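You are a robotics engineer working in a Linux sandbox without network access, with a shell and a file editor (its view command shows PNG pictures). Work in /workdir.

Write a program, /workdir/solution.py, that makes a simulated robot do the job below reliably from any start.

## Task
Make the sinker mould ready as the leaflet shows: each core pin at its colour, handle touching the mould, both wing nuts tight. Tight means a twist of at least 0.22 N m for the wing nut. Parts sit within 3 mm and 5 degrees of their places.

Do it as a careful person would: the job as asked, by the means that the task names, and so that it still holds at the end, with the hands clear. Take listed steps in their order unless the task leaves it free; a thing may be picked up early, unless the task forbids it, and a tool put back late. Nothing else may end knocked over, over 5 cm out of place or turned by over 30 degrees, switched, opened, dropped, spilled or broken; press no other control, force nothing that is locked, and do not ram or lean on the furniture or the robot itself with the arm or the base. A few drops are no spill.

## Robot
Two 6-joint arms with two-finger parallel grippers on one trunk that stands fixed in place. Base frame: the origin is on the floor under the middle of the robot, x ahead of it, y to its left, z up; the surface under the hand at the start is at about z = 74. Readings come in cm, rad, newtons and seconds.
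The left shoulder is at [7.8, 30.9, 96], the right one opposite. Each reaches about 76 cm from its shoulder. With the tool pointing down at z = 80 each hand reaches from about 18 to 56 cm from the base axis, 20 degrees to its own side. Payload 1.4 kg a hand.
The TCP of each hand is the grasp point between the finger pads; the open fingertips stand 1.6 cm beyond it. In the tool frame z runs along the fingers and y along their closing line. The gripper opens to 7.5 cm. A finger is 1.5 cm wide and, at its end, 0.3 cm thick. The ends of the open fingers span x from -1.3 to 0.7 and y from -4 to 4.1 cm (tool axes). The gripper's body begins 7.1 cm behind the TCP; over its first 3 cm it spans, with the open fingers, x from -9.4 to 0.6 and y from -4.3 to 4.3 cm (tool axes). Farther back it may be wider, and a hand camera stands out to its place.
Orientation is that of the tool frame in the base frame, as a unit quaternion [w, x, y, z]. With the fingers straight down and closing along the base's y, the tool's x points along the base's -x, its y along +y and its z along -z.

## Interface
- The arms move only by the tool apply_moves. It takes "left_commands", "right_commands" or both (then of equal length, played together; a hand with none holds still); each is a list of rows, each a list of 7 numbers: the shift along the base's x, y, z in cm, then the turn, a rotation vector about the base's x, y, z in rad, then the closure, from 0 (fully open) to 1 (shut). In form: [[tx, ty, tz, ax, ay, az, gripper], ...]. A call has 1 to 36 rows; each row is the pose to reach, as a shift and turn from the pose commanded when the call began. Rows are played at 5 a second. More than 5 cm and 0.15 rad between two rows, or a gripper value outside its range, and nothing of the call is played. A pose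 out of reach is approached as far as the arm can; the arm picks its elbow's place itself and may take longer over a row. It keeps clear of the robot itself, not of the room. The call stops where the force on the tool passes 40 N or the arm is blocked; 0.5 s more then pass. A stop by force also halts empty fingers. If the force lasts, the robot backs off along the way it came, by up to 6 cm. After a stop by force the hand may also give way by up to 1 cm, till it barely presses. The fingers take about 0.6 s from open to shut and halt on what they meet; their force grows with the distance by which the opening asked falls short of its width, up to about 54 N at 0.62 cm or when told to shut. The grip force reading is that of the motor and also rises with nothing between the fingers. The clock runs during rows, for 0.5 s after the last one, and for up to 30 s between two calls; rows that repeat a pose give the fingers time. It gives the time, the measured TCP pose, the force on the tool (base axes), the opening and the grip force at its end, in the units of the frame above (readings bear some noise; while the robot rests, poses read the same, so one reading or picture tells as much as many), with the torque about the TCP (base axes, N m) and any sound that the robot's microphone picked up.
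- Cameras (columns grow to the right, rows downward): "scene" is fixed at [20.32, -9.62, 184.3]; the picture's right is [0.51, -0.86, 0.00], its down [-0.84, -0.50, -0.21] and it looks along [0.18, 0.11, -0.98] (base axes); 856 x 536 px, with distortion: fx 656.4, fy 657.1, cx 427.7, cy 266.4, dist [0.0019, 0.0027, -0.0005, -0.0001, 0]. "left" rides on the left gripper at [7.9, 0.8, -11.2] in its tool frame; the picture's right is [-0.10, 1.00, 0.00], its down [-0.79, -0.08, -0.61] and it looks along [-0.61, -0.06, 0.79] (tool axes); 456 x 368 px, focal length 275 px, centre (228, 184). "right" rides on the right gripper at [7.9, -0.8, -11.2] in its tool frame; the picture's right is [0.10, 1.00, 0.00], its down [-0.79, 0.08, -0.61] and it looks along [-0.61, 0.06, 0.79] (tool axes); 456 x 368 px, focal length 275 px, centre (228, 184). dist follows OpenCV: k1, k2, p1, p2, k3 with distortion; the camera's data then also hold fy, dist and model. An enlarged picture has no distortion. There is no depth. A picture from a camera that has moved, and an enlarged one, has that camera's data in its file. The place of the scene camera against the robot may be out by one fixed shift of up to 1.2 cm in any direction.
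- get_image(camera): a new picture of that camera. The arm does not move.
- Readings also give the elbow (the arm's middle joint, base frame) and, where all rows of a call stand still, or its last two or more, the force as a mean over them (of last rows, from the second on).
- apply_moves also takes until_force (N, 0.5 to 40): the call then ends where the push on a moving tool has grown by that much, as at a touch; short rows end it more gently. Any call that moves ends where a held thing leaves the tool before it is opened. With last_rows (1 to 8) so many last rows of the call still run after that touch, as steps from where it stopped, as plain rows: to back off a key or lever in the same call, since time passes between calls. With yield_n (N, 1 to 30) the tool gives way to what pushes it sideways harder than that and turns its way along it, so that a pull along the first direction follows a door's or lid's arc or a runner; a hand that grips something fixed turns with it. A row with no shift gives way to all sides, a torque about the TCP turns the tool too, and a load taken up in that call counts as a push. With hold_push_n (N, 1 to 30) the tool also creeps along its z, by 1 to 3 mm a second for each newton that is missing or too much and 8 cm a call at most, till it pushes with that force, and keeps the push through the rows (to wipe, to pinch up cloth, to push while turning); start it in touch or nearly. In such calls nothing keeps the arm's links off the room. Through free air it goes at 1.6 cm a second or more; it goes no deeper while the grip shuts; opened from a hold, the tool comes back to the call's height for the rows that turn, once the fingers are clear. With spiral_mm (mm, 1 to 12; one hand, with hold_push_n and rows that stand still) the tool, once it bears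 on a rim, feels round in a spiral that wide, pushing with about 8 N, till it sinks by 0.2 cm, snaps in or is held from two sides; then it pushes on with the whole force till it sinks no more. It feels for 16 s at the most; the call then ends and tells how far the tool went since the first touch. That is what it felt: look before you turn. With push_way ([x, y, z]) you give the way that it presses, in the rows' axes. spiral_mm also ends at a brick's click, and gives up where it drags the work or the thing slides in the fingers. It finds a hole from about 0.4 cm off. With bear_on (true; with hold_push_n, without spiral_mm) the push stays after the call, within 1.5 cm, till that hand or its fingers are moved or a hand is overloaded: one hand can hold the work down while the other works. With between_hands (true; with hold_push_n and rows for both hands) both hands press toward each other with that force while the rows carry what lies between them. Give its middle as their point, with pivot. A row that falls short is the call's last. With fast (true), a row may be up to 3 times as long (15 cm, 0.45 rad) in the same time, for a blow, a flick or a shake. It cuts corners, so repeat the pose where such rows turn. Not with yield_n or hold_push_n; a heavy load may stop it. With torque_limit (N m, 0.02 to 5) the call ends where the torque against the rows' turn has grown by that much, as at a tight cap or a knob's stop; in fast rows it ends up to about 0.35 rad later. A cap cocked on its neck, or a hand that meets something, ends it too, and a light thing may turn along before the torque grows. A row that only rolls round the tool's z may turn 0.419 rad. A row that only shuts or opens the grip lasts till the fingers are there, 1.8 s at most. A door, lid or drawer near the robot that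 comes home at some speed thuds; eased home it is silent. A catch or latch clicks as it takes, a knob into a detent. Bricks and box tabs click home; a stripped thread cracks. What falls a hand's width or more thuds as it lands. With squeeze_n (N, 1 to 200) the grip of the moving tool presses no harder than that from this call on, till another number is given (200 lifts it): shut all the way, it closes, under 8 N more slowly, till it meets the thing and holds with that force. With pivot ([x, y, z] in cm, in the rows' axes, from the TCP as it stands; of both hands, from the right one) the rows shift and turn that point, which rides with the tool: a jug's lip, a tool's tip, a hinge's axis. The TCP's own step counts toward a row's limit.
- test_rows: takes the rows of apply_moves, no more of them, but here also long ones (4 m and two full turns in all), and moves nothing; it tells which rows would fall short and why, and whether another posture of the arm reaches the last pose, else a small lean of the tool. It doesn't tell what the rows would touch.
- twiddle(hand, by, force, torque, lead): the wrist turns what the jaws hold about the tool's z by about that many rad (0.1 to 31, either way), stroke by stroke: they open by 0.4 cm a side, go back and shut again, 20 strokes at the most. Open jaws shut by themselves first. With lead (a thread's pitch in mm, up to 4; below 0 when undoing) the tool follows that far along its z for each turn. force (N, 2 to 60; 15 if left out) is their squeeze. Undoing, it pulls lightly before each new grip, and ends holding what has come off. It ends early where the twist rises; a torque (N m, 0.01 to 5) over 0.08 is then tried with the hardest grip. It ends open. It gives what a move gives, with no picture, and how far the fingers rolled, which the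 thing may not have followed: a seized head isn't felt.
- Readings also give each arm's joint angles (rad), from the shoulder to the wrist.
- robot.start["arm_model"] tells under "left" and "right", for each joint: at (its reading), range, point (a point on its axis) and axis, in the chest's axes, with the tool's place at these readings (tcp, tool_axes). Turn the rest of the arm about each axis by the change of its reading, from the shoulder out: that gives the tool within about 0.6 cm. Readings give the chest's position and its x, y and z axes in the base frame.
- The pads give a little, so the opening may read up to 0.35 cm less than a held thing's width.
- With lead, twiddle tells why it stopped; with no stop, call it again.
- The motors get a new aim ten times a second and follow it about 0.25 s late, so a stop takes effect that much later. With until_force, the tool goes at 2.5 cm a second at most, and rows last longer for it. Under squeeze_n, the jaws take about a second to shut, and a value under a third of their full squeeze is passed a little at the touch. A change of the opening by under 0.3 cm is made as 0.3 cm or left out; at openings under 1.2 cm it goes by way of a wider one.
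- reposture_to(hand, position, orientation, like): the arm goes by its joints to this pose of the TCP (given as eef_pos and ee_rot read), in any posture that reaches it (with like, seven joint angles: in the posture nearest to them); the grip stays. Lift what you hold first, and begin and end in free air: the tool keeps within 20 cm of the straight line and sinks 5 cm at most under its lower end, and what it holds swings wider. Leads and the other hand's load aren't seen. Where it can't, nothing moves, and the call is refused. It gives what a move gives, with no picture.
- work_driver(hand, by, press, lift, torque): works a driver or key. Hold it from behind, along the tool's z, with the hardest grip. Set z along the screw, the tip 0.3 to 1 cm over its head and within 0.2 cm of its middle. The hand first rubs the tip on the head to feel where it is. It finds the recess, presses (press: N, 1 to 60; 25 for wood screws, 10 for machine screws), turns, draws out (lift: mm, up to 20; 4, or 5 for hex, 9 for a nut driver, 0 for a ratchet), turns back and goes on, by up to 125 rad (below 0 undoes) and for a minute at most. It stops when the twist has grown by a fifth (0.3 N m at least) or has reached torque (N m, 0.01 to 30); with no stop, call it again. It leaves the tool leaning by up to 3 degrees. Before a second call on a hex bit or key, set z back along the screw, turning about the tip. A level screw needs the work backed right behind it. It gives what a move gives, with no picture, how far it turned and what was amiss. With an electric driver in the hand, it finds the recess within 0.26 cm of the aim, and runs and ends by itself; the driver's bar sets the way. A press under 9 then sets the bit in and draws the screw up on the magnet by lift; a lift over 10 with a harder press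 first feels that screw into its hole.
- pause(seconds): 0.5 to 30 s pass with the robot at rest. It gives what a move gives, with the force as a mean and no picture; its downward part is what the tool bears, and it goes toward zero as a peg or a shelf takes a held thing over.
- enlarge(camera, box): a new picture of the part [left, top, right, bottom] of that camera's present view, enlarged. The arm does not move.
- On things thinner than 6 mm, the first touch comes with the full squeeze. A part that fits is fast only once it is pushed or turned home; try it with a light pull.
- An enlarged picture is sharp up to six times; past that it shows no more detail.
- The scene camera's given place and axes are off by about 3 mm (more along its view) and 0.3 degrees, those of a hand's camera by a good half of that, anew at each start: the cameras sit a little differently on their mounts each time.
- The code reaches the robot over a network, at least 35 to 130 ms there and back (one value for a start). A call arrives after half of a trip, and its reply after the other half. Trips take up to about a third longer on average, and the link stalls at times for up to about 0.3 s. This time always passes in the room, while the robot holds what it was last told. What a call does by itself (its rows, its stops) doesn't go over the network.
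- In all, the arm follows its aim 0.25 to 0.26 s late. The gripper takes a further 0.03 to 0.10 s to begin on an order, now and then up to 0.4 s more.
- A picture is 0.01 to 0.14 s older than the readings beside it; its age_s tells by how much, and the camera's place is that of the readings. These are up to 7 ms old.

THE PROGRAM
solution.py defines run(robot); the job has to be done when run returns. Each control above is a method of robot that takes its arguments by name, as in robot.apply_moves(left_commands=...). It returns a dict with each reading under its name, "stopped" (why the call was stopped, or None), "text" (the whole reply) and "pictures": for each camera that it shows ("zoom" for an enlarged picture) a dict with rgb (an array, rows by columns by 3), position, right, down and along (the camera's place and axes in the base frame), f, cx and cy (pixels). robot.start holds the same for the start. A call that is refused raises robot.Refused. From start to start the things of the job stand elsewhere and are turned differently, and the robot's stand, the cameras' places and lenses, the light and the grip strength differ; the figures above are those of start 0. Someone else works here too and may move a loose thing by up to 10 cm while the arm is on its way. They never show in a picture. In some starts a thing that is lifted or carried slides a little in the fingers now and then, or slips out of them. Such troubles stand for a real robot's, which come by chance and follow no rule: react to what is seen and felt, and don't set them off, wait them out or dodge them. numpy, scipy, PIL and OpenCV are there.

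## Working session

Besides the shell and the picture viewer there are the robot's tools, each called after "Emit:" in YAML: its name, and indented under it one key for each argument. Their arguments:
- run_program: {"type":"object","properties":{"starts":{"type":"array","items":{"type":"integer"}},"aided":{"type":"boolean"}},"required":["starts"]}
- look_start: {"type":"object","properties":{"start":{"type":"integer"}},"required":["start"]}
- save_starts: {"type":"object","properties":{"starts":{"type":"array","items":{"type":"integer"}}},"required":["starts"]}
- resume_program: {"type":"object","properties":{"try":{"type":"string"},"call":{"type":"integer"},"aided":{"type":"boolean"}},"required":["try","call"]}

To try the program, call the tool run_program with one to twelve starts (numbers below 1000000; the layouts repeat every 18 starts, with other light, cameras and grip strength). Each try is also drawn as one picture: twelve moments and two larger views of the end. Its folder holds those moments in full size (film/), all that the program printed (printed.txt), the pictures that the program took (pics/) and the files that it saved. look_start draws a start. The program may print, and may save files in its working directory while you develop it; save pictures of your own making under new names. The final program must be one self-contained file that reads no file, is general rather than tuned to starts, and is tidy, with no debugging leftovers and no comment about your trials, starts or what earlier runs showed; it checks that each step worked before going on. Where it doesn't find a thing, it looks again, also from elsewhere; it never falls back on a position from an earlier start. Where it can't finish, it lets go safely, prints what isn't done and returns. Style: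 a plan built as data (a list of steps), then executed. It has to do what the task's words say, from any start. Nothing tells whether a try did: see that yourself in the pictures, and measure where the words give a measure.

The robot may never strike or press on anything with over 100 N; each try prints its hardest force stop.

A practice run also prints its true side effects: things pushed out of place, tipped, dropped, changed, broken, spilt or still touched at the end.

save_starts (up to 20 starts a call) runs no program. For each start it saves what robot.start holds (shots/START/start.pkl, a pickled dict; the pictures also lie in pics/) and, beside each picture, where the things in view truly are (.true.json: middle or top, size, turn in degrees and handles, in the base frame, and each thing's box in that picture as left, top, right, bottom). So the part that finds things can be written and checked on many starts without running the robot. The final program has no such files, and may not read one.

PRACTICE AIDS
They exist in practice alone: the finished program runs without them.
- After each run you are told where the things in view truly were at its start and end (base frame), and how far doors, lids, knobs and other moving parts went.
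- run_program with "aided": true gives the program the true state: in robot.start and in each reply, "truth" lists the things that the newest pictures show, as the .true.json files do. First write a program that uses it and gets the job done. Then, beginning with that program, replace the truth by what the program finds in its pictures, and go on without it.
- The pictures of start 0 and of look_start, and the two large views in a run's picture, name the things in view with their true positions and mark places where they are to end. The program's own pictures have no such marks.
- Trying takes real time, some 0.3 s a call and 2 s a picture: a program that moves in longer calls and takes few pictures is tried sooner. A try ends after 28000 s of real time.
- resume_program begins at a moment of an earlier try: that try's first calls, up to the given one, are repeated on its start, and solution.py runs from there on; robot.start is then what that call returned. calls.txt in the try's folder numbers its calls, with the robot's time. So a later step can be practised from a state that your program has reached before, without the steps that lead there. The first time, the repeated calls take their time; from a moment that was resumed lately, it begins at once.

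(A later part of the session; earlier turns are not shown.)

View /tmp/m0.png

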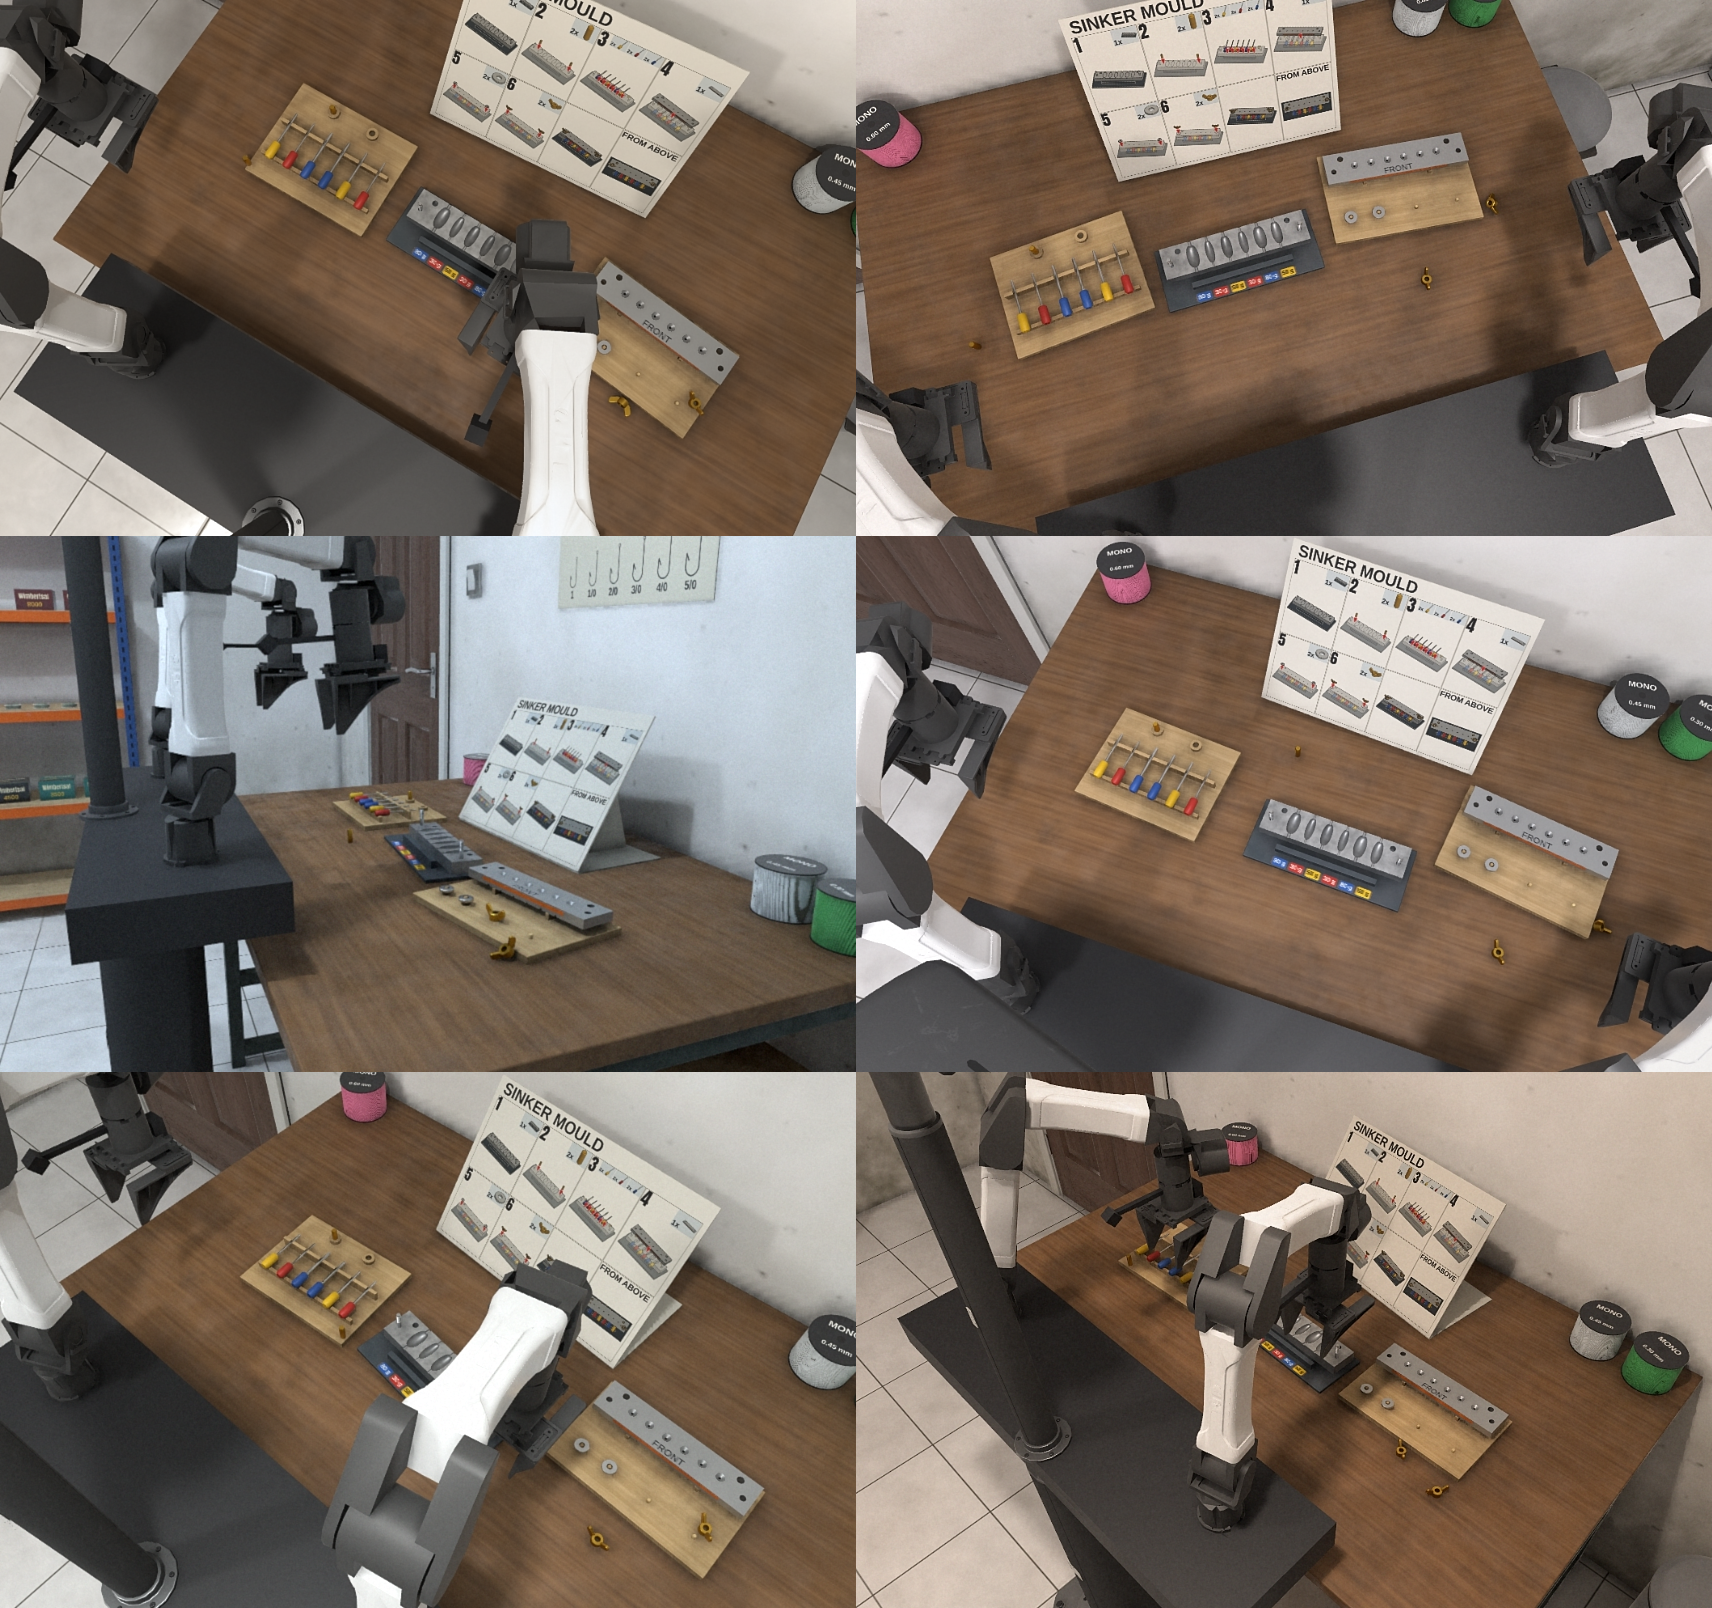

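View /tmp/m1.png

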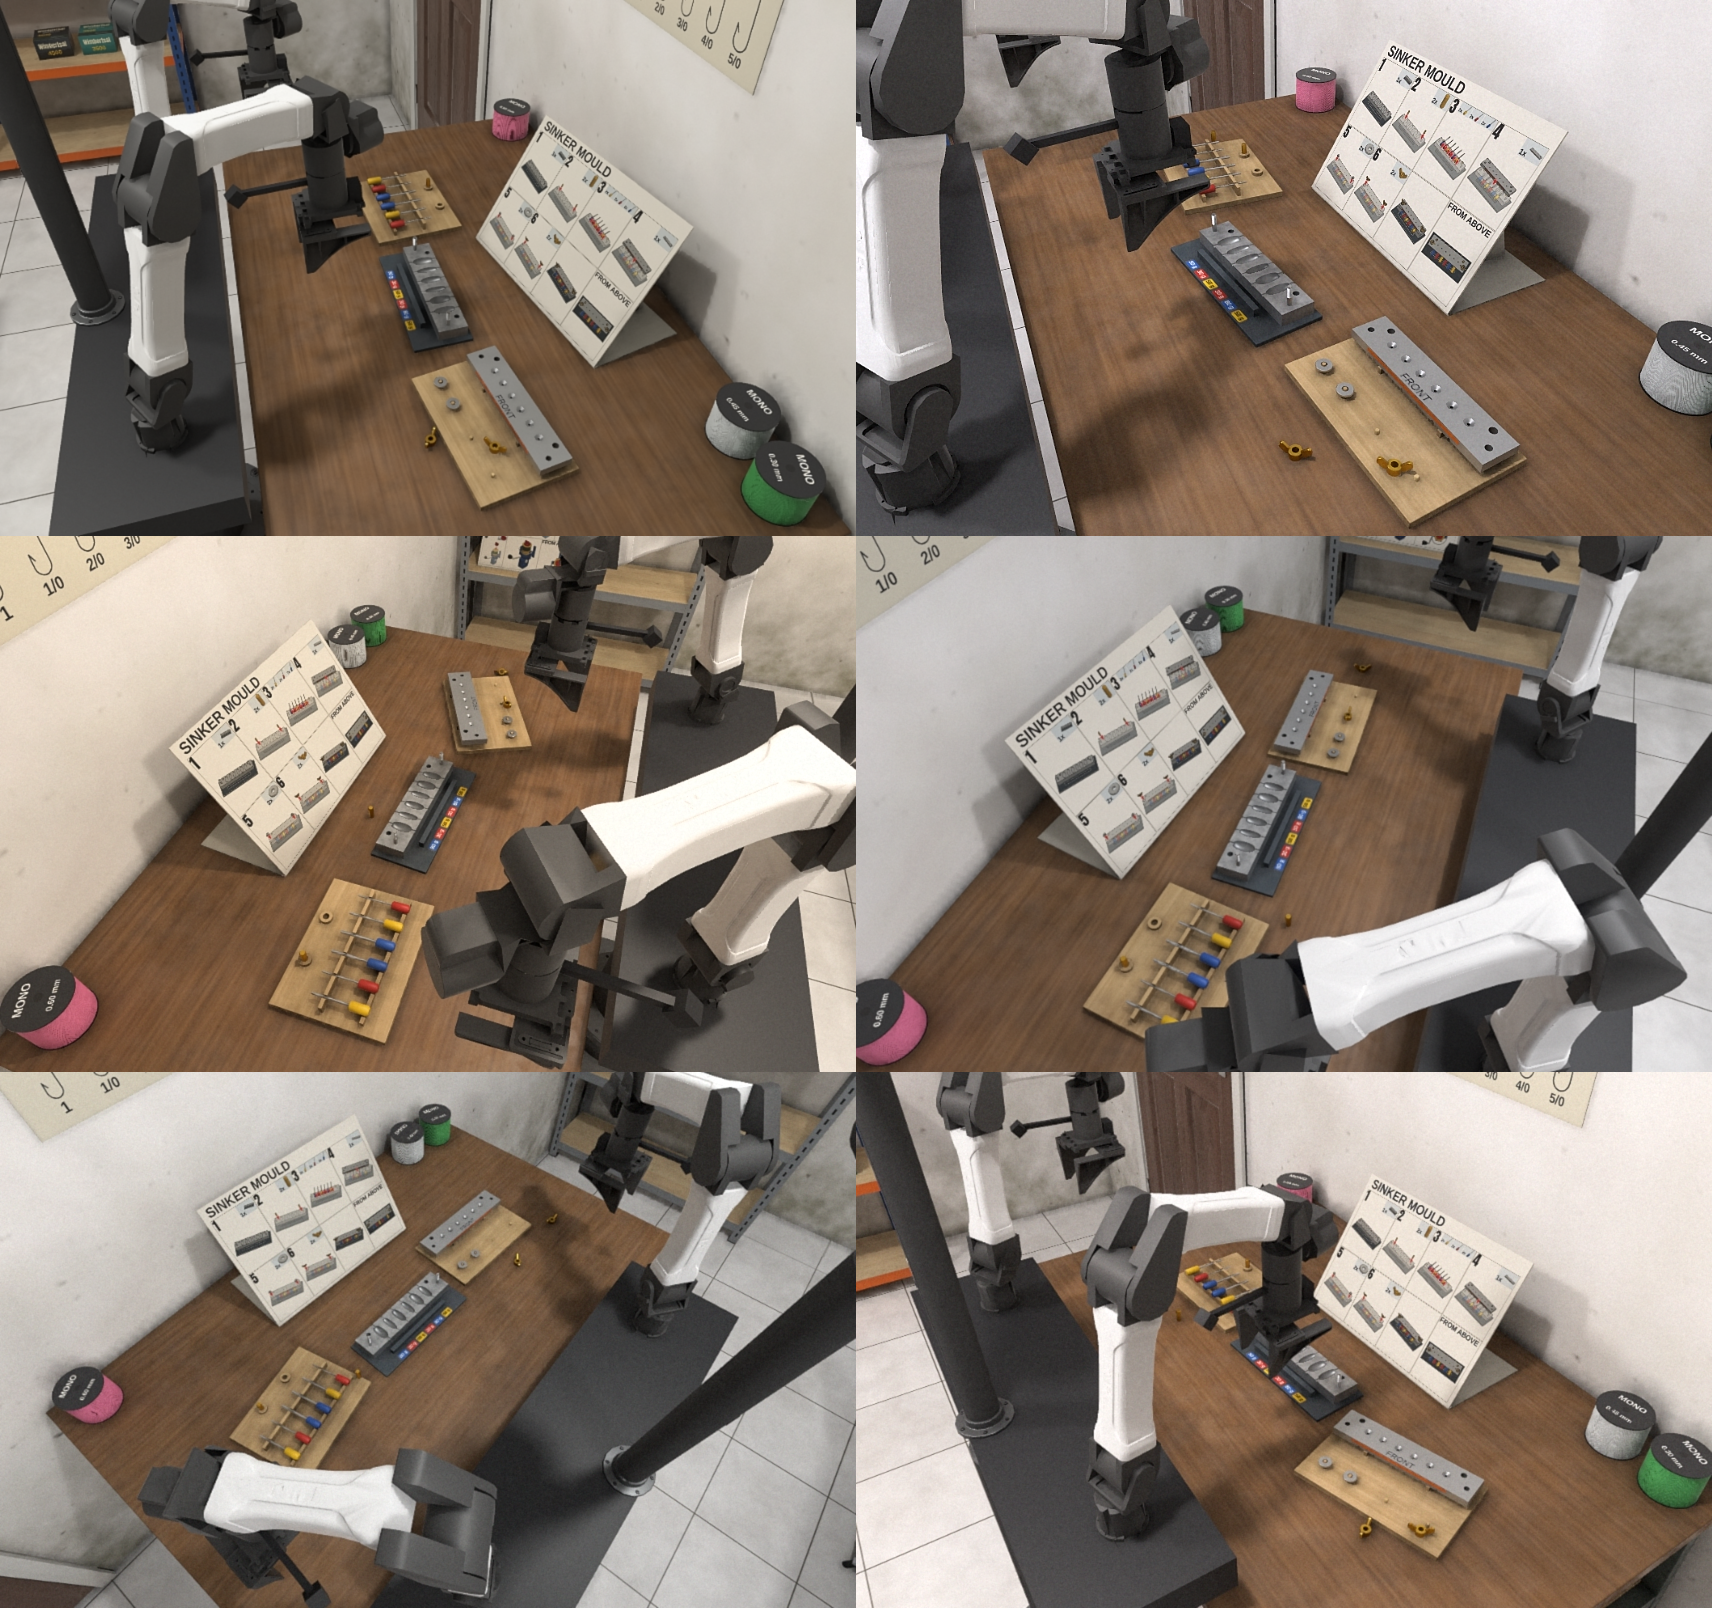

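View /tmp/m2.png

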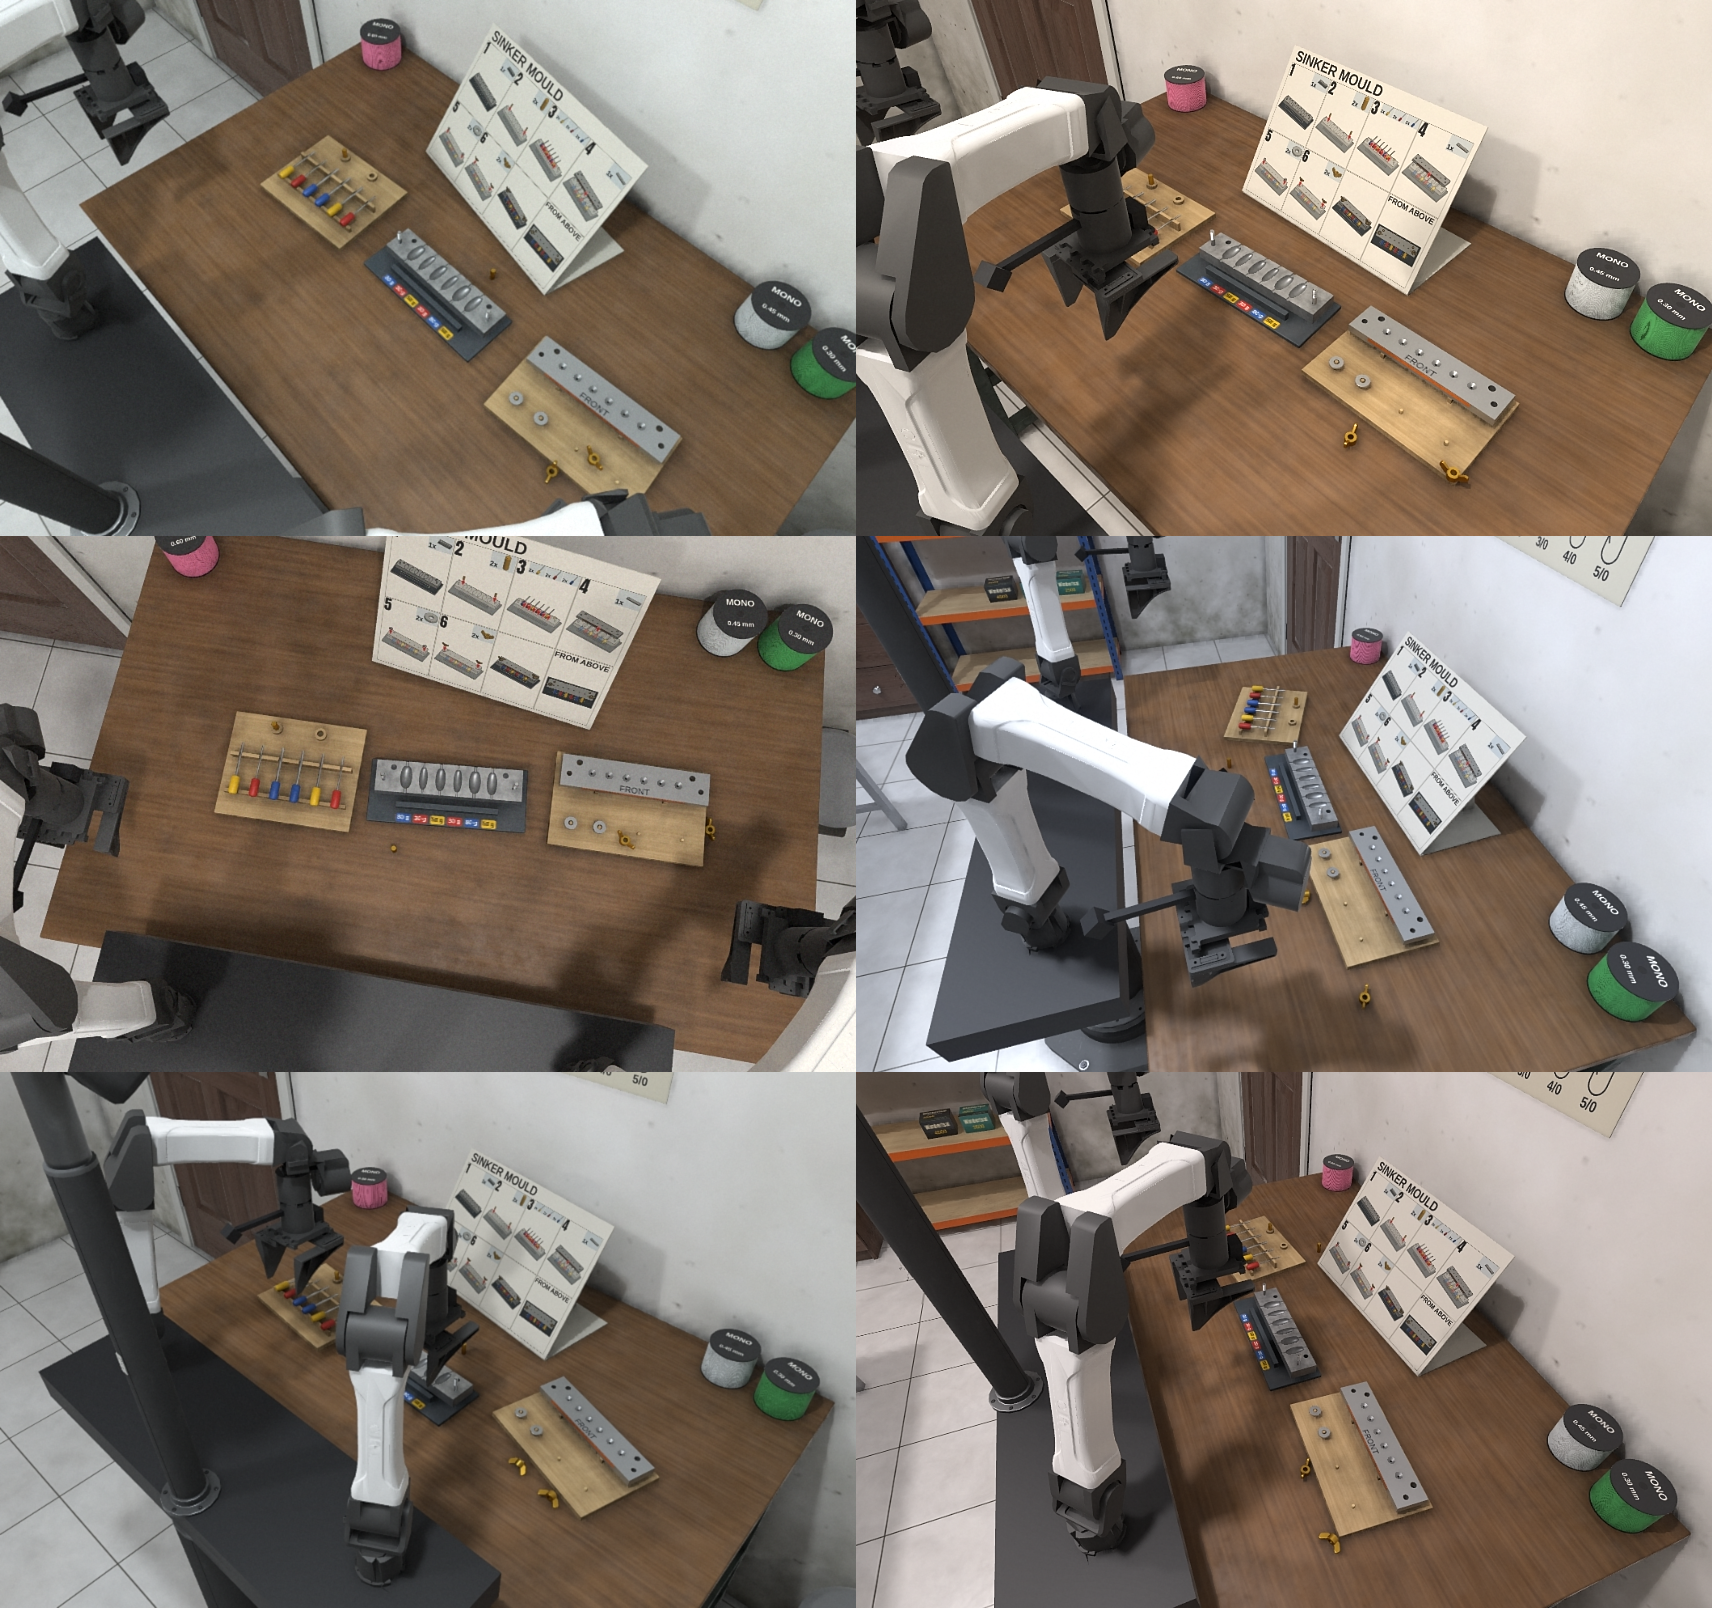

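```bash
mkdir -p /workdir/dev; cd /workdir; cat > dev/kin0.py <<'E'
import pickle,numpy as np
from scipy.spatial.transform import Rotation as Rot
np.set_printoptions(precision=3,suppress=True,linewidth=160)
def fk(m,q,allp=False):
    R=np.eye(3);t=np.zeros(3);out=[]
    for i in range(7):
        a=np.array(m['axis'][i]);p=np.array(m['point'][i])
        out.append((R@p+t,R@a))
        if i==2: continue
        a=a/np.linalg.norm(a)
        Ri=Rot.from_rotvec(a*(q[i]-m['at'][i])).as_matrix()
        t=t+R@(p-Ri@p);R=R@Ri
    r=(R@np.array(m['tcp'])+t, R@np.array(m['tool_axes']).T)
    return (r,out) if allp else r
if __name__=='__main__':
  for s in (0,1,13):
    d=pickle.load(open(f'shots/{s}/start.pkl','rb'))
    for h in ('left','right'):
        m=d['arm_model'][h]
        (p,R),o=fk(m,[0,0,0,np.pi/2,np.pi/2,np.pi/2,0],True)
        print(s,h,p,R.ravel())
        for x in o: print('    ',*x)
    print({k:v for k,v in d['pictures']['left'].items() if k!='rgb'},d['pictures']['left']['rgb'].shape)
E
python3 dev/kin0.py; python3 - <<'E'
import pickle
for s in range(18):
    d=pickle.load(open(f'/workdir/shots/{s}/start.pkl','rb'))
    print(s,[(d['pictures'][c]['f'],d['pictures'][c]['rgb'].shape,d['pictures'][c].get('dist')) for c in ('left','right','scene')])
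E
```

```text
0 left [28.097 30.005  8.37 ] [-1.  0.  0.  0.  1. -0. -0.  0. -1.]
     [ 6.   30.   -4.09] [ 0.  0. -1.]
     [ 7.995 29.998  0.   ] [0. 1. 0.]
     [ 7.995 29.998  0.   ] [0. 0. 0.]
     [ 8.002 29.994 26.4  ] [ 0.  1. -0.]
     [32.494 29.998 32.402] [0. 1. 0.]
     [36.453 29.997 25.004] [ 1. -0.  0.]
     [32.501 29.999 21.471] [-0.  0.  1.]
0 right [ 28.098 -30.003   8.367] [-1.  0.  0.  0.  1. -0.  0. -0. -1.]
     [  6.   -30.    -4.09] [0. 0. 1.]
     [  7.999 -29.998   0.   ] [0. 1. 0.]
     [  7.999 -29.998   0.   ] [0. 0. 0.]
     [  8.003 -29.999  26.401] [ 0.  1. -0.]
     [ 32.495 -30.     32.397] [ 0.  1. -0.]
     [ 36.447 -30.005  24.996] [-1.  0.  0.]
     [ 32.503 -30.001  21.466] [ 0. -0. -1.]
{'position': array([ 19.8 ,  44.79, 112.2 ]), 'right': array([0.089, 0.996, 0.003]), 'down': array([ 0.797, -0.073,  0.6  ]), 'along': array([ 0.598, -0.051, -0.8  ]), 'f': 274.9, 'cx': 228.0, 'cy': 184.0, 'age_s': 0.083} (368, 456, 3)
1 left [28.095 30.009  8.372] [-1.  0. -0.  0.  1.  0.  0.  0. -1.]
     [ 6.   30.   -4.09] [ 0.  0. -1.]
     [ 7.996 29.996  0.   ] [-0.  1.  0.]
     [ 7.996 29.996  0.   ] [0. 0. 0.]
     [ 8.001 29.998 26.396] [-0.  1. -0.]
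     [32.497 30.003 32.402] [-0.  1. -0.]
     [36.448 30.005 24.997] [ 1. -0. -0.]
     [32.492 30.    21.471] [ 0. -0.  1.]
1 right [ 28.095 -30.003   8.368] [-1. -0.  0. -0.  1. -0. -0. -0. -1.]
     [  6.   -30.    -4.09] [0. 0. 1.]
     [  7.999 -29.996   0.   ] [0. 1. 0.]
     [  7.999 -29.996   0.   ] [0. 0. 0.]
     [  7.999 -29.998  26.404] [0. 1. 0.]
     [ 32.5   -29.996  32.404] [ 0.  1. -0.]
     [ 36.448 -29.999  25.004] [-1.  0. -0.]
     [ 32.495 -30.     21.473] [ 0. -0. -1.]
{'position': array([ 16.49,  49.62, 107.34]), 'right': array([0.081, 0.997, 0.002]), 'down': array([ 0.796, -0.066,  0.601]), 'along': array([ 0.599, -0.047, -0.799]), 'f': 274.9, 'cx': 228.0, 'cy': 184.0, 'age_s': 0.021} (368, 456, 3)
13 left [28.097 29.999  8.372] [-1.  0.  0.  0.  1.  0. -0.  0. -1.]
     [ 6.   30.   -4.09] [ 0.  0. -1.]
     [ 8.    29.993  0.   ] [0. 1. 0.]
     [ 8.    29.993  0.   ] [0. 0. 0.]
     [ 7.998 29.998 26.399] [0. 1. 0.]
     [32.494 30.    32.405] [0. 1. 0.]
     [36.448 30.003 25.004] [ 1.  0. -0.]
     [32.495 30.002 21.473] [-0. -0.  1.]
13 right [ 28.102 -30.001   8.372] [-1. -0.  0.  0.  1.  0. -0.  0. -1.]
     [  6.   -30.    -4.09] [0. 0. 1.]
     [  7.999 -29.993   0.   ] [-0.  1.  0.]
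     [  7.999 -29.993   0.   ] [0. 0. 0.]
     [  8.002 -30.     26.396] [-0.  1.  0.]
     [ 32.495 -29.996  32.4  ] [-0.  1. -0.]
     [ 36.447 -29.996  24.996] [-1. -0. -0.]
     [ 32.503 -29.997  21.47 ] [ 0.  0. -1.]
{'position': array([ 21.09,  43.27, 107.13]), 'right': array([ 0.087,  0.996, -0.   ]), 'down': array([ 0.799, -0.069,  0.597]), 'along': array([ 0.595, -0.052, -0.802]), 'f': 274.9, 'cx': 228.0, 'cy': 184.0, 'age_s': 0.038} (368, 456, 3)
0 [(274.9, (368, 456, 3), None), (274.9, (368, 456, 3), None), (656.4, (536, 856, 3), array([ 0.0019,  0.0027, -0.0005, -0.0001,  0.    ]))]
1 [(274.9, (368, 456, 3), None), (274.9, (368, 456, 3), None), (642.4, (536, 856, 3), array([ 0.0019,  0.0027, -0.0005, -0.0001,  0.    ]))]
2 [(274.9, (368, 456, 3), None), (274.9, (368, 456, 3), None), (716.9, (536, 856, 3), array([ 0.0019,  0.0027, -0.0005, -0.0001,  0.    ]))]
3 [(274.9, (368, 456, 3), None), (274.9, (368, 456, 3), None), (653.3, (536, 856, 3), array([ 0.0019,  0.0027, -0.0005, -0.0001,  0.    ]))]
4 [(274.9, (368, 456, 3), None), (274.9, (368, 456, 3), None), (690.9, (536, 856, 3), array([ 0.0019,  0.0027, -0.0005, -0.0001,  0.    ]))]
5 [(274.9, (368, 456, 3), None), (274.9, (368, 456, 3), None), (716.9, (536, 856, 3), array([ 0.0019,  0.0027, -0.0005, -0.0001,  0.    ]))]
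6 [(274.9, (368, 456, 3), None), (274.9, (368, 456, 3), None), (716.9, (536, 856, 3), array([ 0.0019,  0.0027, -0.0005, -0.0001,  0.    ]))]
7 [(274.9, (368, 456, 3), None), (274.9, (368, 456, 3), None), (673.7, (536, 856, 3), array([ 0.0019,  0.0027, -0.0005, -0.0001,  0.    ]))]
8 [(274.9, (368, 456, 3), None), (274.9, (368, 456, 3), None), (539.5, (536, 856, 3), array([ 0.0019,  0.0027, -0.0005, -0.0001,  0.    ]))]
9 [(274.9, (368, 456, 3), None), (274.9, (368, 456, 3), None), (602.5, (536, 856, 3), array([ 0.0019,  0.0027, -0.0005, -0.0001,  0.    ]))]
10 [(274.9, (368, 456, 3), None), (274.9, (368, 456, 3), None), (480.4, (536, 856, 3), array([ 0.0019,  0.0027, -0.0005, -0.0001,  0.    ]))]
11 [(274.9, (368, 456, 3), None), (274.9, (368, 456, 3), None), (716.9, (536, 856, 3), array([ 0.0019,  0.0027, -0.0005, -0.0001,  0.    ]))]
12 [(274.9, (368, 456, 3), None), (274.9, (368, 456, 3), None), (614.6, (536, 856, 3), array([ 0.0019,  0.0027, -0.0005, -0.0001,  0.    ]))]
13 [(274.9, (368, 456, 3), None), (274.9, (368, 456, 3), None), (656.9, (536, 856, 3), array([ 0.0019,  0.0027, -0.0005, -0.0001,  0.    ]))]
14 [(274.9, (368, 456, 3), None), (274.9, (368, 456, 3), None), (639.9, (536, 856, 3), array([ 0.0019,  0.0027, -0.0005, -0.0001,  0.    ]))]
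15 [(274.9, (368, 456, 3), None), (274.9, (368, 456, 3), None), (497.0, (536, 856, 3), array([ 0.0019,  0.0027, -0.0005, -0.0001,  0.    ]))]
16 [(274.9, (368, 456, 3), None), (274.9, (368, 456, 3), None), (716.9, (536, 856, 3), array([ 0.0019,  0.0027, -0.0005, -0.0001,  0.    ]))]
17 [(274.9, (368, 456, 3), None), (274.9, (368, 456, 3), None), (483.9, (536, 856, 3), array([ 0.0019,  0.0027, -0.0005, -0.0001,  0.    ]))]
```

```bash
cd /workdir; cat > dev/lib0.py <<'E'
import numpy as np, pickle, time
from scipy.spatial.transform import Rotation as Rot
np.set_printoptions(precision=3,suppress=True,linewidth=160)
def Rq(q): return Rot.from_quat([q[1],q[2],q[3],q[0]]).as_matrix()
def Rv(v): return Rot.from_rotvec(v).as_matrix()
def logR(R): return Rot.from_matrix(R).as_rotvec()
DOWN=np.diag([-1.,1,-1])
def tool(yaw=0,pitch=0,roll=0):
    "degrees; pitch>0 fingers lean forward"
    y,p,r=np.radians([yaw,pitch,roll])
    return Rv([0,0,y])@Rv([0,-p,0])@Rv([0,0,r])@DOWN
class B:
    def __init__(s,robot):
        s.r=robot; s.last=robot.start; s.g={'left':0,'right':0}; s.log=[]
        s.cmd={h:s.pose(h) for h in s.g}
        s.truth=robot.start.get('truth')
    def pose(s,h): return np.array(s.last[h+'_eef_pos']),Rq(s.last[h+'_ee_rot'])
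    def rows(s,h,rows,**k):
        r=s.r.apply_moves(**{h+'_commands':[[float(x) for x in w] for w in rows]},**k); s.last=r
        p,R=s.cmd[h]; s.cmd[h]=(p+np.array(rows[-1][:3]),Rv(rows[-1][3:6])@R)
        s.g[h]=rows[-1][6]
        for l in r['text'].split('\n'):
            if not l.startswith(('left_','right_','chest','time_s')): print('   !',l)
        return r
    def shift(s,h,d,w=(0,0,0),g=None,step=3,hold=0,**k):
        d=np.array(d,float);w=np.array(w,float)
        n=max(1,int(np.ceil(max(np.linalg.norm(d)/step,np.linalg.norm(w)/0.12))))
        g=s.g[h] if g is None else g
        return s.rows(h,[[*(d*min(i,n)/n),*(w*min(i,n)/n),g] for i in range(1,n+1+hold)],**k)
    def go(s,h,p,R,g=None,it=1,**k):
        for i in range(it):
            p0,R0=s.pose(h)
            s.shift(h,np.array(p)-p0,logR(R@R0.T),g,**k)
            p1,R1=s.pose(h)
            print(h,'go err',p1-p,np.degrees(logR(R1@R.T)),'cmd-read',s.cmd[h][0]-p1,'F',s.last[h+'_force'])
    def pic(s,cam,box=None,tag=''):
        r=s.r.get_image(camera=cam) if box is None else s.r.enlarge(camera=cam,box=[int(b) for b in box])
        p=r['pictures'][cam if box is None else 'zoom']
        s.log.append(dict(tag=tag,cam=cam,box=box,pic=p,state={k:v for k,v in s.last.items() if k!='pictures'},truth=r.get('truth')))
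        return p
    def save(s,name='log.pkl'): pickle.dump(s.log,open(name,'wb'))
E
cat > solution.py <<'E'
import sys,os; sys.path.insert(0,'/workdir/dev')
from lib0 import *
def run(robot):
    print(os.getcwd())
    b=B(robot)
    t=time.time()
    b.go('left',[45,23.6,88],tool(),it=4)
    print(time.time()-t);t=time.time()
    p=b.pic('left'); print(time.time()-t);t=time.time()
    p=b.pic('left',[0,0,456,368]); print(time.time()-t,p['rgb'].shape,p['f'],p['cx'],p['cy']);t=time.time()
    p=b.pic('left',[114,40,342,224]); print(time.time()-t,p['rgb'].shape,p['f'],p['cx'],p['cy']);t=time.time()
    b.shift('left',[0,0,0],g=1,hold=3)
    p=b.pic('left'); 
    p=b.pic('left',[171,130,285,222]); print(time.time()-t,p['rgb'].shape,p['f'],p['cx'],p['cy']);t=time.time()
    b.go('right',[35,-35,95],tool(),it=1)
    b.go('right',[46,-36,88],tool(),it=4)
    b.pic('right');b.pic('right',[114,40,342,224])
    for d in [0.05]*6+[-0.05]*12:
        p0=b.pose('right')[0]
        b.shift('right',[d,0,0]); print(d,b.pose('right')[0]-p0,b.last['right_force'])
    for d in [0.1]*6+[-0.1]*8:
        p0=b.pose('right')[0]
        b.shift('right',[0,d,0]); print(d,b.pose('right')[0]-p0,b.last['right_force'])
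    for d in [0.1]*8+[-0.1]*10:
        p0=b.pose('right')[0]
        b.shift('right',[0,0,d]); print(d,b.pose('right')[0]-p0,b.last['right_force'])
    b.go('right',[46,-8,88],tool(0,10),it=3)
    b.pic('right');b.pic('right',[114,40,342,224])
    print(robot.test_rows(right_commands=[[10,0,0,0,0,0,0]])['text'])
    b.save()
E
```

```text
(no output)
```

Emit:
run_program:
  starts: [14]
  aided: true

```text
start 14: the program ran to its end; ended at 61 s after 73 calls; force stops 0; side effects: none; picture: runs/003_start14/film.png
truly, at the start (base frame, cm): sinker mould middle [48.4, -4.5, 77.1], turned -85.0 degrees; blue core pin middle [46.8, 25.4, 76.8], turned -89.0 degrees; red core pin middle [46.7, 29.0, 76.8], turned -89.0 degrees; yellow core pin middle [46.7, 32.6, 76.8], turned -89.0 degrees; red core pin middle [47.0, 14.6, 76.8], turned -89.0 degrees; blue core pin middle [46.9, 21.8, 76.8], turned -89.0 degrees; yellow core pin middle [47.0, 18.2, 76.8], turned -89.0 degrees; brass dowel middle [55.3, 27.7, 76.6], turned 91.0 degrees; brass dowel middle [37.2, 3.1, 75.4], turned 25.0 degrees; mould top middle [55.9, -36.2, 76.9], turned -89.0 degrees; thick washer middle [46.7, -26.3, 76.1], turned 91.0 degrees; thick washer middle [46.8, -31.3, 76.1], turned 91.0 degrees; wing nut middle [45.3, -35.9, 76.2], turned 48.0 degrees; wing nut middle [49.8, -50.7, 75.0], turned -167.0 degrees; pin board middle [48.2, 23.6, 75.5], turned -89.0 degrees; clamp board middle [51.4, -36.2, 75.2], turned -89.0 degrees
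truly, at the end (base frame, cm): sinker mould middle [48.4, -4.5, 77.1], turned -85.0 degrees; blue core pin middle [46.8, 25.4, 76.8], turned -89.0 degrees; red core pin middle [46.7, 29.0, 76.8], turned -89.0 degrees; yellow core pin middle [46.7, 32.6, 76.8], turned -89.0 degrees; red core pin middle [47.0, 14.6, 76.8], turned -89.0 degrees; blue core pin middle [46.9, 21.8, 76.8], turned -89.0 degrees; yellow core pin middle [47.0, 18.2, 76.8], turned -89.0 degrees; brass dowel middle [55.3, 27.7, 76.6], turned 91.0 degrees; brass dowel middle [37.2, 3.1, 75.4], turned 25.0 degrees; mould top middle [55.9, -36.2, 76.9], turned -89.0 degrees; thick washer middle [46.7, -26.3, 76.1], turned 91.0 degrees; thick washer middle [46.8, -31.3, 76.1], turned 91.0 degrees; wing nut middle [45.3, -35.9, 76.2], turned 48.0 degrees; wing nut middle [49.8, -50.7, 75.0], turned -167.0 degrees; pin board middle [48.2, 23.6, 75.5], turned -89.0 degrees; leaflet middle [77.6, -8.8, 87.3], turned -99.0 degrees
l's z of: [2.269, -1.92]
0.1 [-0.02  0.    0.01] [-1.9, 1.3, -1.6]
   ! right joints allow a turn about the tool's z of: [2.269, -1.92]
0.1 [ 0.   -0.01  0.01] [-1.3, 1.5, -0.5]
   ! right joints allow a turn about the tool's z of: [2.269, -1.92]
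0.1 [0.   0.   0.01] [-2.4, 0.7, -0.7]
   ! right joints allow a turn about the tool's z of: [2.269, -1.92]
0.1 [-0.01 -0.01  0.01] [-2.9, 0.7, -1.5]
   ! right joints allow a turn about the tool's z of: [2.269, -1.92]
0.1 [-0.06  0.03  0.03] [-3.8, 1.8, -1.5]
   ! right joints allow a turn about the tool's z of: [2.269, -1.92]
0.1 [-0.07  0.    0.04] [-5.1, 1.4, -2.3]
   ! right joints allow a turn about the tool's z of: [2.269, -1.92]
-0.1 [-0.01  0.    0.01] [-3.5, 2.2, -1.3]
   ! right joints allow a turn about the tool's z of: [2.269, -1.92]
-0.1 [ 0.01 -0.01  0.  ] [-3.1, 0.3, -0.4]
   ! right joints allow a turn about the tool's z of: [2.269, -1.92]
-0.1 [ 0.02  0.   -0.01] [-2.2, 1.5, -1.4]
   ! right joints allow a turn about the tool's z of: [2.269, -1.92]
-0.1 [ 0.02 -0.02  0.  ] [1.2, 0.9, -0.8]
   ! right joints allow a turn about the tool's z of: [2.269, -1.92]
-0.1 [0.01 0.   0.  ] [0.3, -0.1, 0.8]
   ! right joints allow a turn about the tool's z of: [2.269, -1.92]
-0.1 [-0.01 -0.01 -0.01] [-3.6, 1.3, -0.3]
   ! right joints allow a turn about the tool's z of: [2.269, -1.92]
-0.1 [ 0.01  0.   -0.02] [-1.2, 0.3, 0.2]
   ! right joints allow a turn about the tool's z of: [2.269, -1.92]
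-0.1 [ 0.04 -0.02 -0.01] [1.9, -0.2, 1.0]
   ! right joints allow a turn about the tool's z of: [2.269, -1.92]
-0.1 [ 0.08 -0.01 -0.02] [3.3, -0.4, 1.7]
   ! right joints allow a turn about the tool's z of: [2.269, -1.92]
-0.1 [ 0.07  0.02 -0.05] [1.7, -0.2, 1.3]
   ! right joints allow a turn about the tool's z of: [1.571, -2.618]
right go err [-0.35 -0.25  0.03] [0.774 0.13  1.678] cmd-read [ 0.33  0.04 -0.36] F [-10.0, -5.1, -1.6]
   ! right joints allow a turn about the tool's z of: [1.571, -2.618]
right go err [0.19 0.03 0.1 ] [ 0.164 -0.441 -0.561] cmd-read [ 0.14  0.01 -0.46] F [-10.7, -6.4, -1.8]
   ! right joints allow a turn about the tool's z of: [1.571, -2.618]
right go err [ 0.11 -0.03  0.1 ] [-0.054  0.016 -0.695] cmd-read [ 0.03  0.04 -0.56] F [-10.0, -6.2, -1.9]
right hand would fall short: row 1 (row 1: joint 4 at its end (1 is at the shoulder); short by 4.6 cm and 0.0 rad; no clear posture reaches the last pose from here; it does with the tool turned by [0.175, -0.192, 0.035] rad about the base axes)
```

```bash
cd /workdir; grep -v "joints allow" runs/003_start14/printed.txt; ls runs/003_start14 runs/003_start14/pics
```

```text
/workdir/runs/003_start14
left go err [-0.09  0.28  0.31] [-0.458 -0.802 -0.917] cmd-read [ 0.09 -0.28 -0.31] F [-9.6, 2.2, -1.7]
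left go err [-0.05  0.11  0.07] [-0.344 -0.229  0.688] cmd-read [ 0.14 -0.39 -0.38] F [-11.3, 3.6, -1.1]
left go err [-0.03 -0.16  0.  ] [-0.229  0.229  0.573] cmd-read [ 0.17 -0.23 -0.38] F [-12.2, 3.5, -1.0]
left go err [ 0.04 -0.14  0.08] [0.229 0.115 0.458] cmd-read [ 0.13 -0.09 -0.46] F [-11.5, 2.5, -1.3]
1.1019294261932373
0.4434230327606201
0.19550848007202148 (368, 456, 3) 274.9 228.0 184.0
0.23071742057800293 (368, 456, 3) 549.9 228.0 288.0
0.7605819702148438 (368, 456, 3) 1099.7 228.0 216.0
right go err [-0.98 -0.12 -0.12] [0.229 0.688 1.375] cmd-read [0.98 0.13 0.11] F [-6.9, 0.8, -3.7]
right go err [ 0.5  -0.04  0.36] [-0.115 -1.031 -0.802] cmd-read [ 0.48  0.17 -0.25] F [-10.5, 0.7, -2.7]
right go err [ 0.57 -0.03  0.44] [-0.115 -1.146 -0.802] cmd-read [-0.09  0.2  -0.69] F [-7.2, 1.1, -1.0]
right go err [ 0.53 -0.04  0.43] [-0.115 -1.031 -0.802] cmd-read [-0.62  0.24 -1.12] F [-0.7, -0.4, 1.7]
right go err [-0.49  0.07 -0.35] [ 0.229  1.146 -0.229] cmd-read [-0.13  0.17 -0.77] F [-0.6, -0.7, 1.9]
0.05 [-0.01 -0.01 -0.01] [-3.2, -0.6, 1.1]
0.05 [-0.01  0.01 -0.01] [-5.7, 0.1, 1.1]
0.05 [-0.03  0.03 -0.03] [-9.0, 1.3, -1.0]
0.05 [ 0.    0.   -0.01] [-8.9, 1.0, -1.1]
0.05 [-0.04  0.01 -0.22] [-10.8, 1.0, -0.8]
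0.05 [ 0.    0.01 -0.02] [-11.8, 1.4, -1.6]
-0.05 [0. 0. 0.] [-11.1, 1.4, -0.8]
-0.05 [0.02 0.   0.  ] [-8.2, 0.5, -1.2]
-0.05 [0.01 0.   0.  ] [-8.5, 0.8, -0.8]
-0.05 [0.01 0.01 0.  ] [-5.5, 0.5, 0.7]
-0.05 [0. 0. 0.] [-5.7, 0.6, 0.6]
-0.05 [ 0.01  0.   -0.01] [-5.2, -0.1, 0.0]
-0.05 [0. 0. 0.] [-2.7, -0.3, -0.1]
-0.05 [0.   0.01 0.  ] [-2.6, 0.1, 1.3]
-0.05 [0.03 0.01 0.  ] [1.8, -0.9, 0.9]
-0.05 [ 0.    0.   -0.01] [3.9, -1.6, 2.6]
-0.05 [-0.01  0.    0.  ] [4.0, -0.9, 2.2]
-0.05 [-0.17  0.01 -0.09] [5.8, -0.5, 0.8]
0.1 [-0.22  0.05 -0.16] [5.8, -1.8, 1.1]
0.1 [-0.01  0.04 -0.02] [4.2, -1.7, 1.0]
0.1 [0.01 0.03 0.01] [4.5, -2.0, 1.7]
0.1 [0.03 0.14 0.  ] [6.2, -1.5, 2.1]
0.1 [-0.01  0.02 -0.01] [5.0, -1.1, 1.5]
0.1 [ 0.01  0.12 -0.01] [5.0, -1.3, 1.0]
-0.1 [-0.03  0.   -0.04] [6.9, -1.3, 1.9]
-0.1 [-0.01 -0.01 -0.01] [6.2, -0.8, 1.1]
-0.1 [ 0.   -0.02  0.  ] [2.7, -0.3, 1.2]
-0.1 [ 0.   -0.05  0.01] [1.1, 0.4, 0.5]
-0.1 [ 0.   -0.03 -0.01] [2.4, 0.2, 0.4]
-0.1 [-0.03 -0.05  0.  ] [2.3, 1.6, -0.2]
-0.1 [-0.02 -0.03  0.  ] [0.5, 0.3, 0.7]
-0.1 [ 0.   -0.06  0.  ] [-0.5, 0.3, 0.1]
0.1 [ 0.   -0.01  0.  ] [0.3, 0.3, 0.2]
0.1 [-0.02 -0.01  0.01] [-1.2, 0.4, -0.9]
0.1 [-0.02  0.    0.01] [-1.9, 1.3, -1.6]
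0.1 [ 0.   -0.01  0.01] [-1.3, 1.5, -0.5]
0.1 [0.   0.   0.01] [-2.4, 0.7, -0.7]
0.1 [-0.01 -0.01  0.01] [-2.9, 0.7, -1.5]
0.1 [-0.06  0.03  0.03] [-3.8, 1.8, -1.5]
0.1 [-0.07  0.    0.04] [-5.1, 1.4, -2.3]
-0.1 [-0.01  0.    0.01] [-3.5, 2.2, -1.3]
-0.1 [ 0.01 -0.01  0.  ] [-3.1, 0.3, -0.4]
-0.1 [ 0.02  0.   -0.01] [-2.2, 1.5, -1.4]
-0.1 [ 0.02 -0.02  0.  ] [1.2, 0.9, -0.8]
-0.1 [0.01 0.   0.  ] [0.3, -0.1, 0.8]
-0.1 [-0.01 -0.01 -0.01] [-3.6, 1.3, -0.3]
-0.1 [ 0.01  0.   -0.02] [-1.2, 0.3, 0.2]
-0.1 [ 0.04 -0.02 -0.01] [1.9, -0.2, 1.0]
-0.1 [ 0.08 -0.01 -0.02] [3.3, -0.4, 1.7]
-0.1 [ 0.07  0.02 -0.05] [1.7, -0.2, 1.3]
right go err [-0.35 -0.25  0.03] [0.774 0.13  1.678] cmd-read [ 0.33  0.04 -0.36] F [-10.0, -5.1, -1.6]
right go err [0.19 0.03 0.1 ] [ 0.164 -0.441 -0.561] cmd-read [ 0.14  0.01 -0.46] F [-10.7, -6.4, -1.8]
right go err [ 0.11 -0.03  0.1 ] [-0.054  0.016 -0.695] cmd-read [ 0.03  0.04 -0.56] F [-10.0, -6.2, -1.9]
right hand would fall short: row 1 (row 1: joint 4 at its end (1 is at the shoulder); short by 4.6 cm and 0.0 rad; no clear posture reaches the last pose from here; it does with the tool turned by [0.175, -0.192, 0.035] rad about the base axes)
runs/003_start14:
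calls.txt
film
film.png
log.pkl
pics
printed.txt
solution.py

runs/003_start14/pics:
000_left.json
000_left.png
000_right.json
000_right.png
000_scene.json
000_scene.png
006_left.json
006_left.png
007_zoom.json
007_zoom.png
008_zoom.json
008_zoom.png
010_left.json
010_left.png
011_zoom.json
011_zoom.png
018_right.json
018_right.png
019_zoom.json
019_zoom.png
082_right.json
082_right.png
083_zoom.json
083_zoom.png
```

```bash
cd /workdir; cat > dev/mont.py <<'E'
import sys,cv2,numpy as np
# mont.py out cols scale files...
out,cols,sc=sys.argv[1],int(sys.argv[2]),float(sys.argv[3])
ims=[]
for f in sys.argv[4:]:
    im=cv2.imread(f)
    if im is None: print('missing',f); continue
    im=cv2.resize(im,None,fx=sc,fy=sc,interpolation=cv2.INTER_CUBIC if sc>1 else cv2.INTER_AREA)
    cv2.putText(im,f.split('/')[-1][:-4],(3,14),0,0.5,(0,255,255),1)
    ims.append(im)
H=max(i.shape[0] for i in ims);W=max(i.shape[1] for i in ims)
rows=-(-len(ims)//cols)
M=np.zeros((rows*H,cols*W,3),np.uint8)
for k,i in enumerate(ims): M[k//cols*H:k//cols*H+i.shape[0],k%cols*W:k%cols*W+i.shape[1]]=i
cv2.imwrite(out,M)
E
cd runs/003_start14/pics; python3 ../../../dev/mont.py /tmp/m.png 3 1.2 006_left.png 008_zoom.png 010_left.png 011_zoom.png 018_right.png 019_zoom.png 082_right.png 083_zoom.png
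```

```text
(no output)
```

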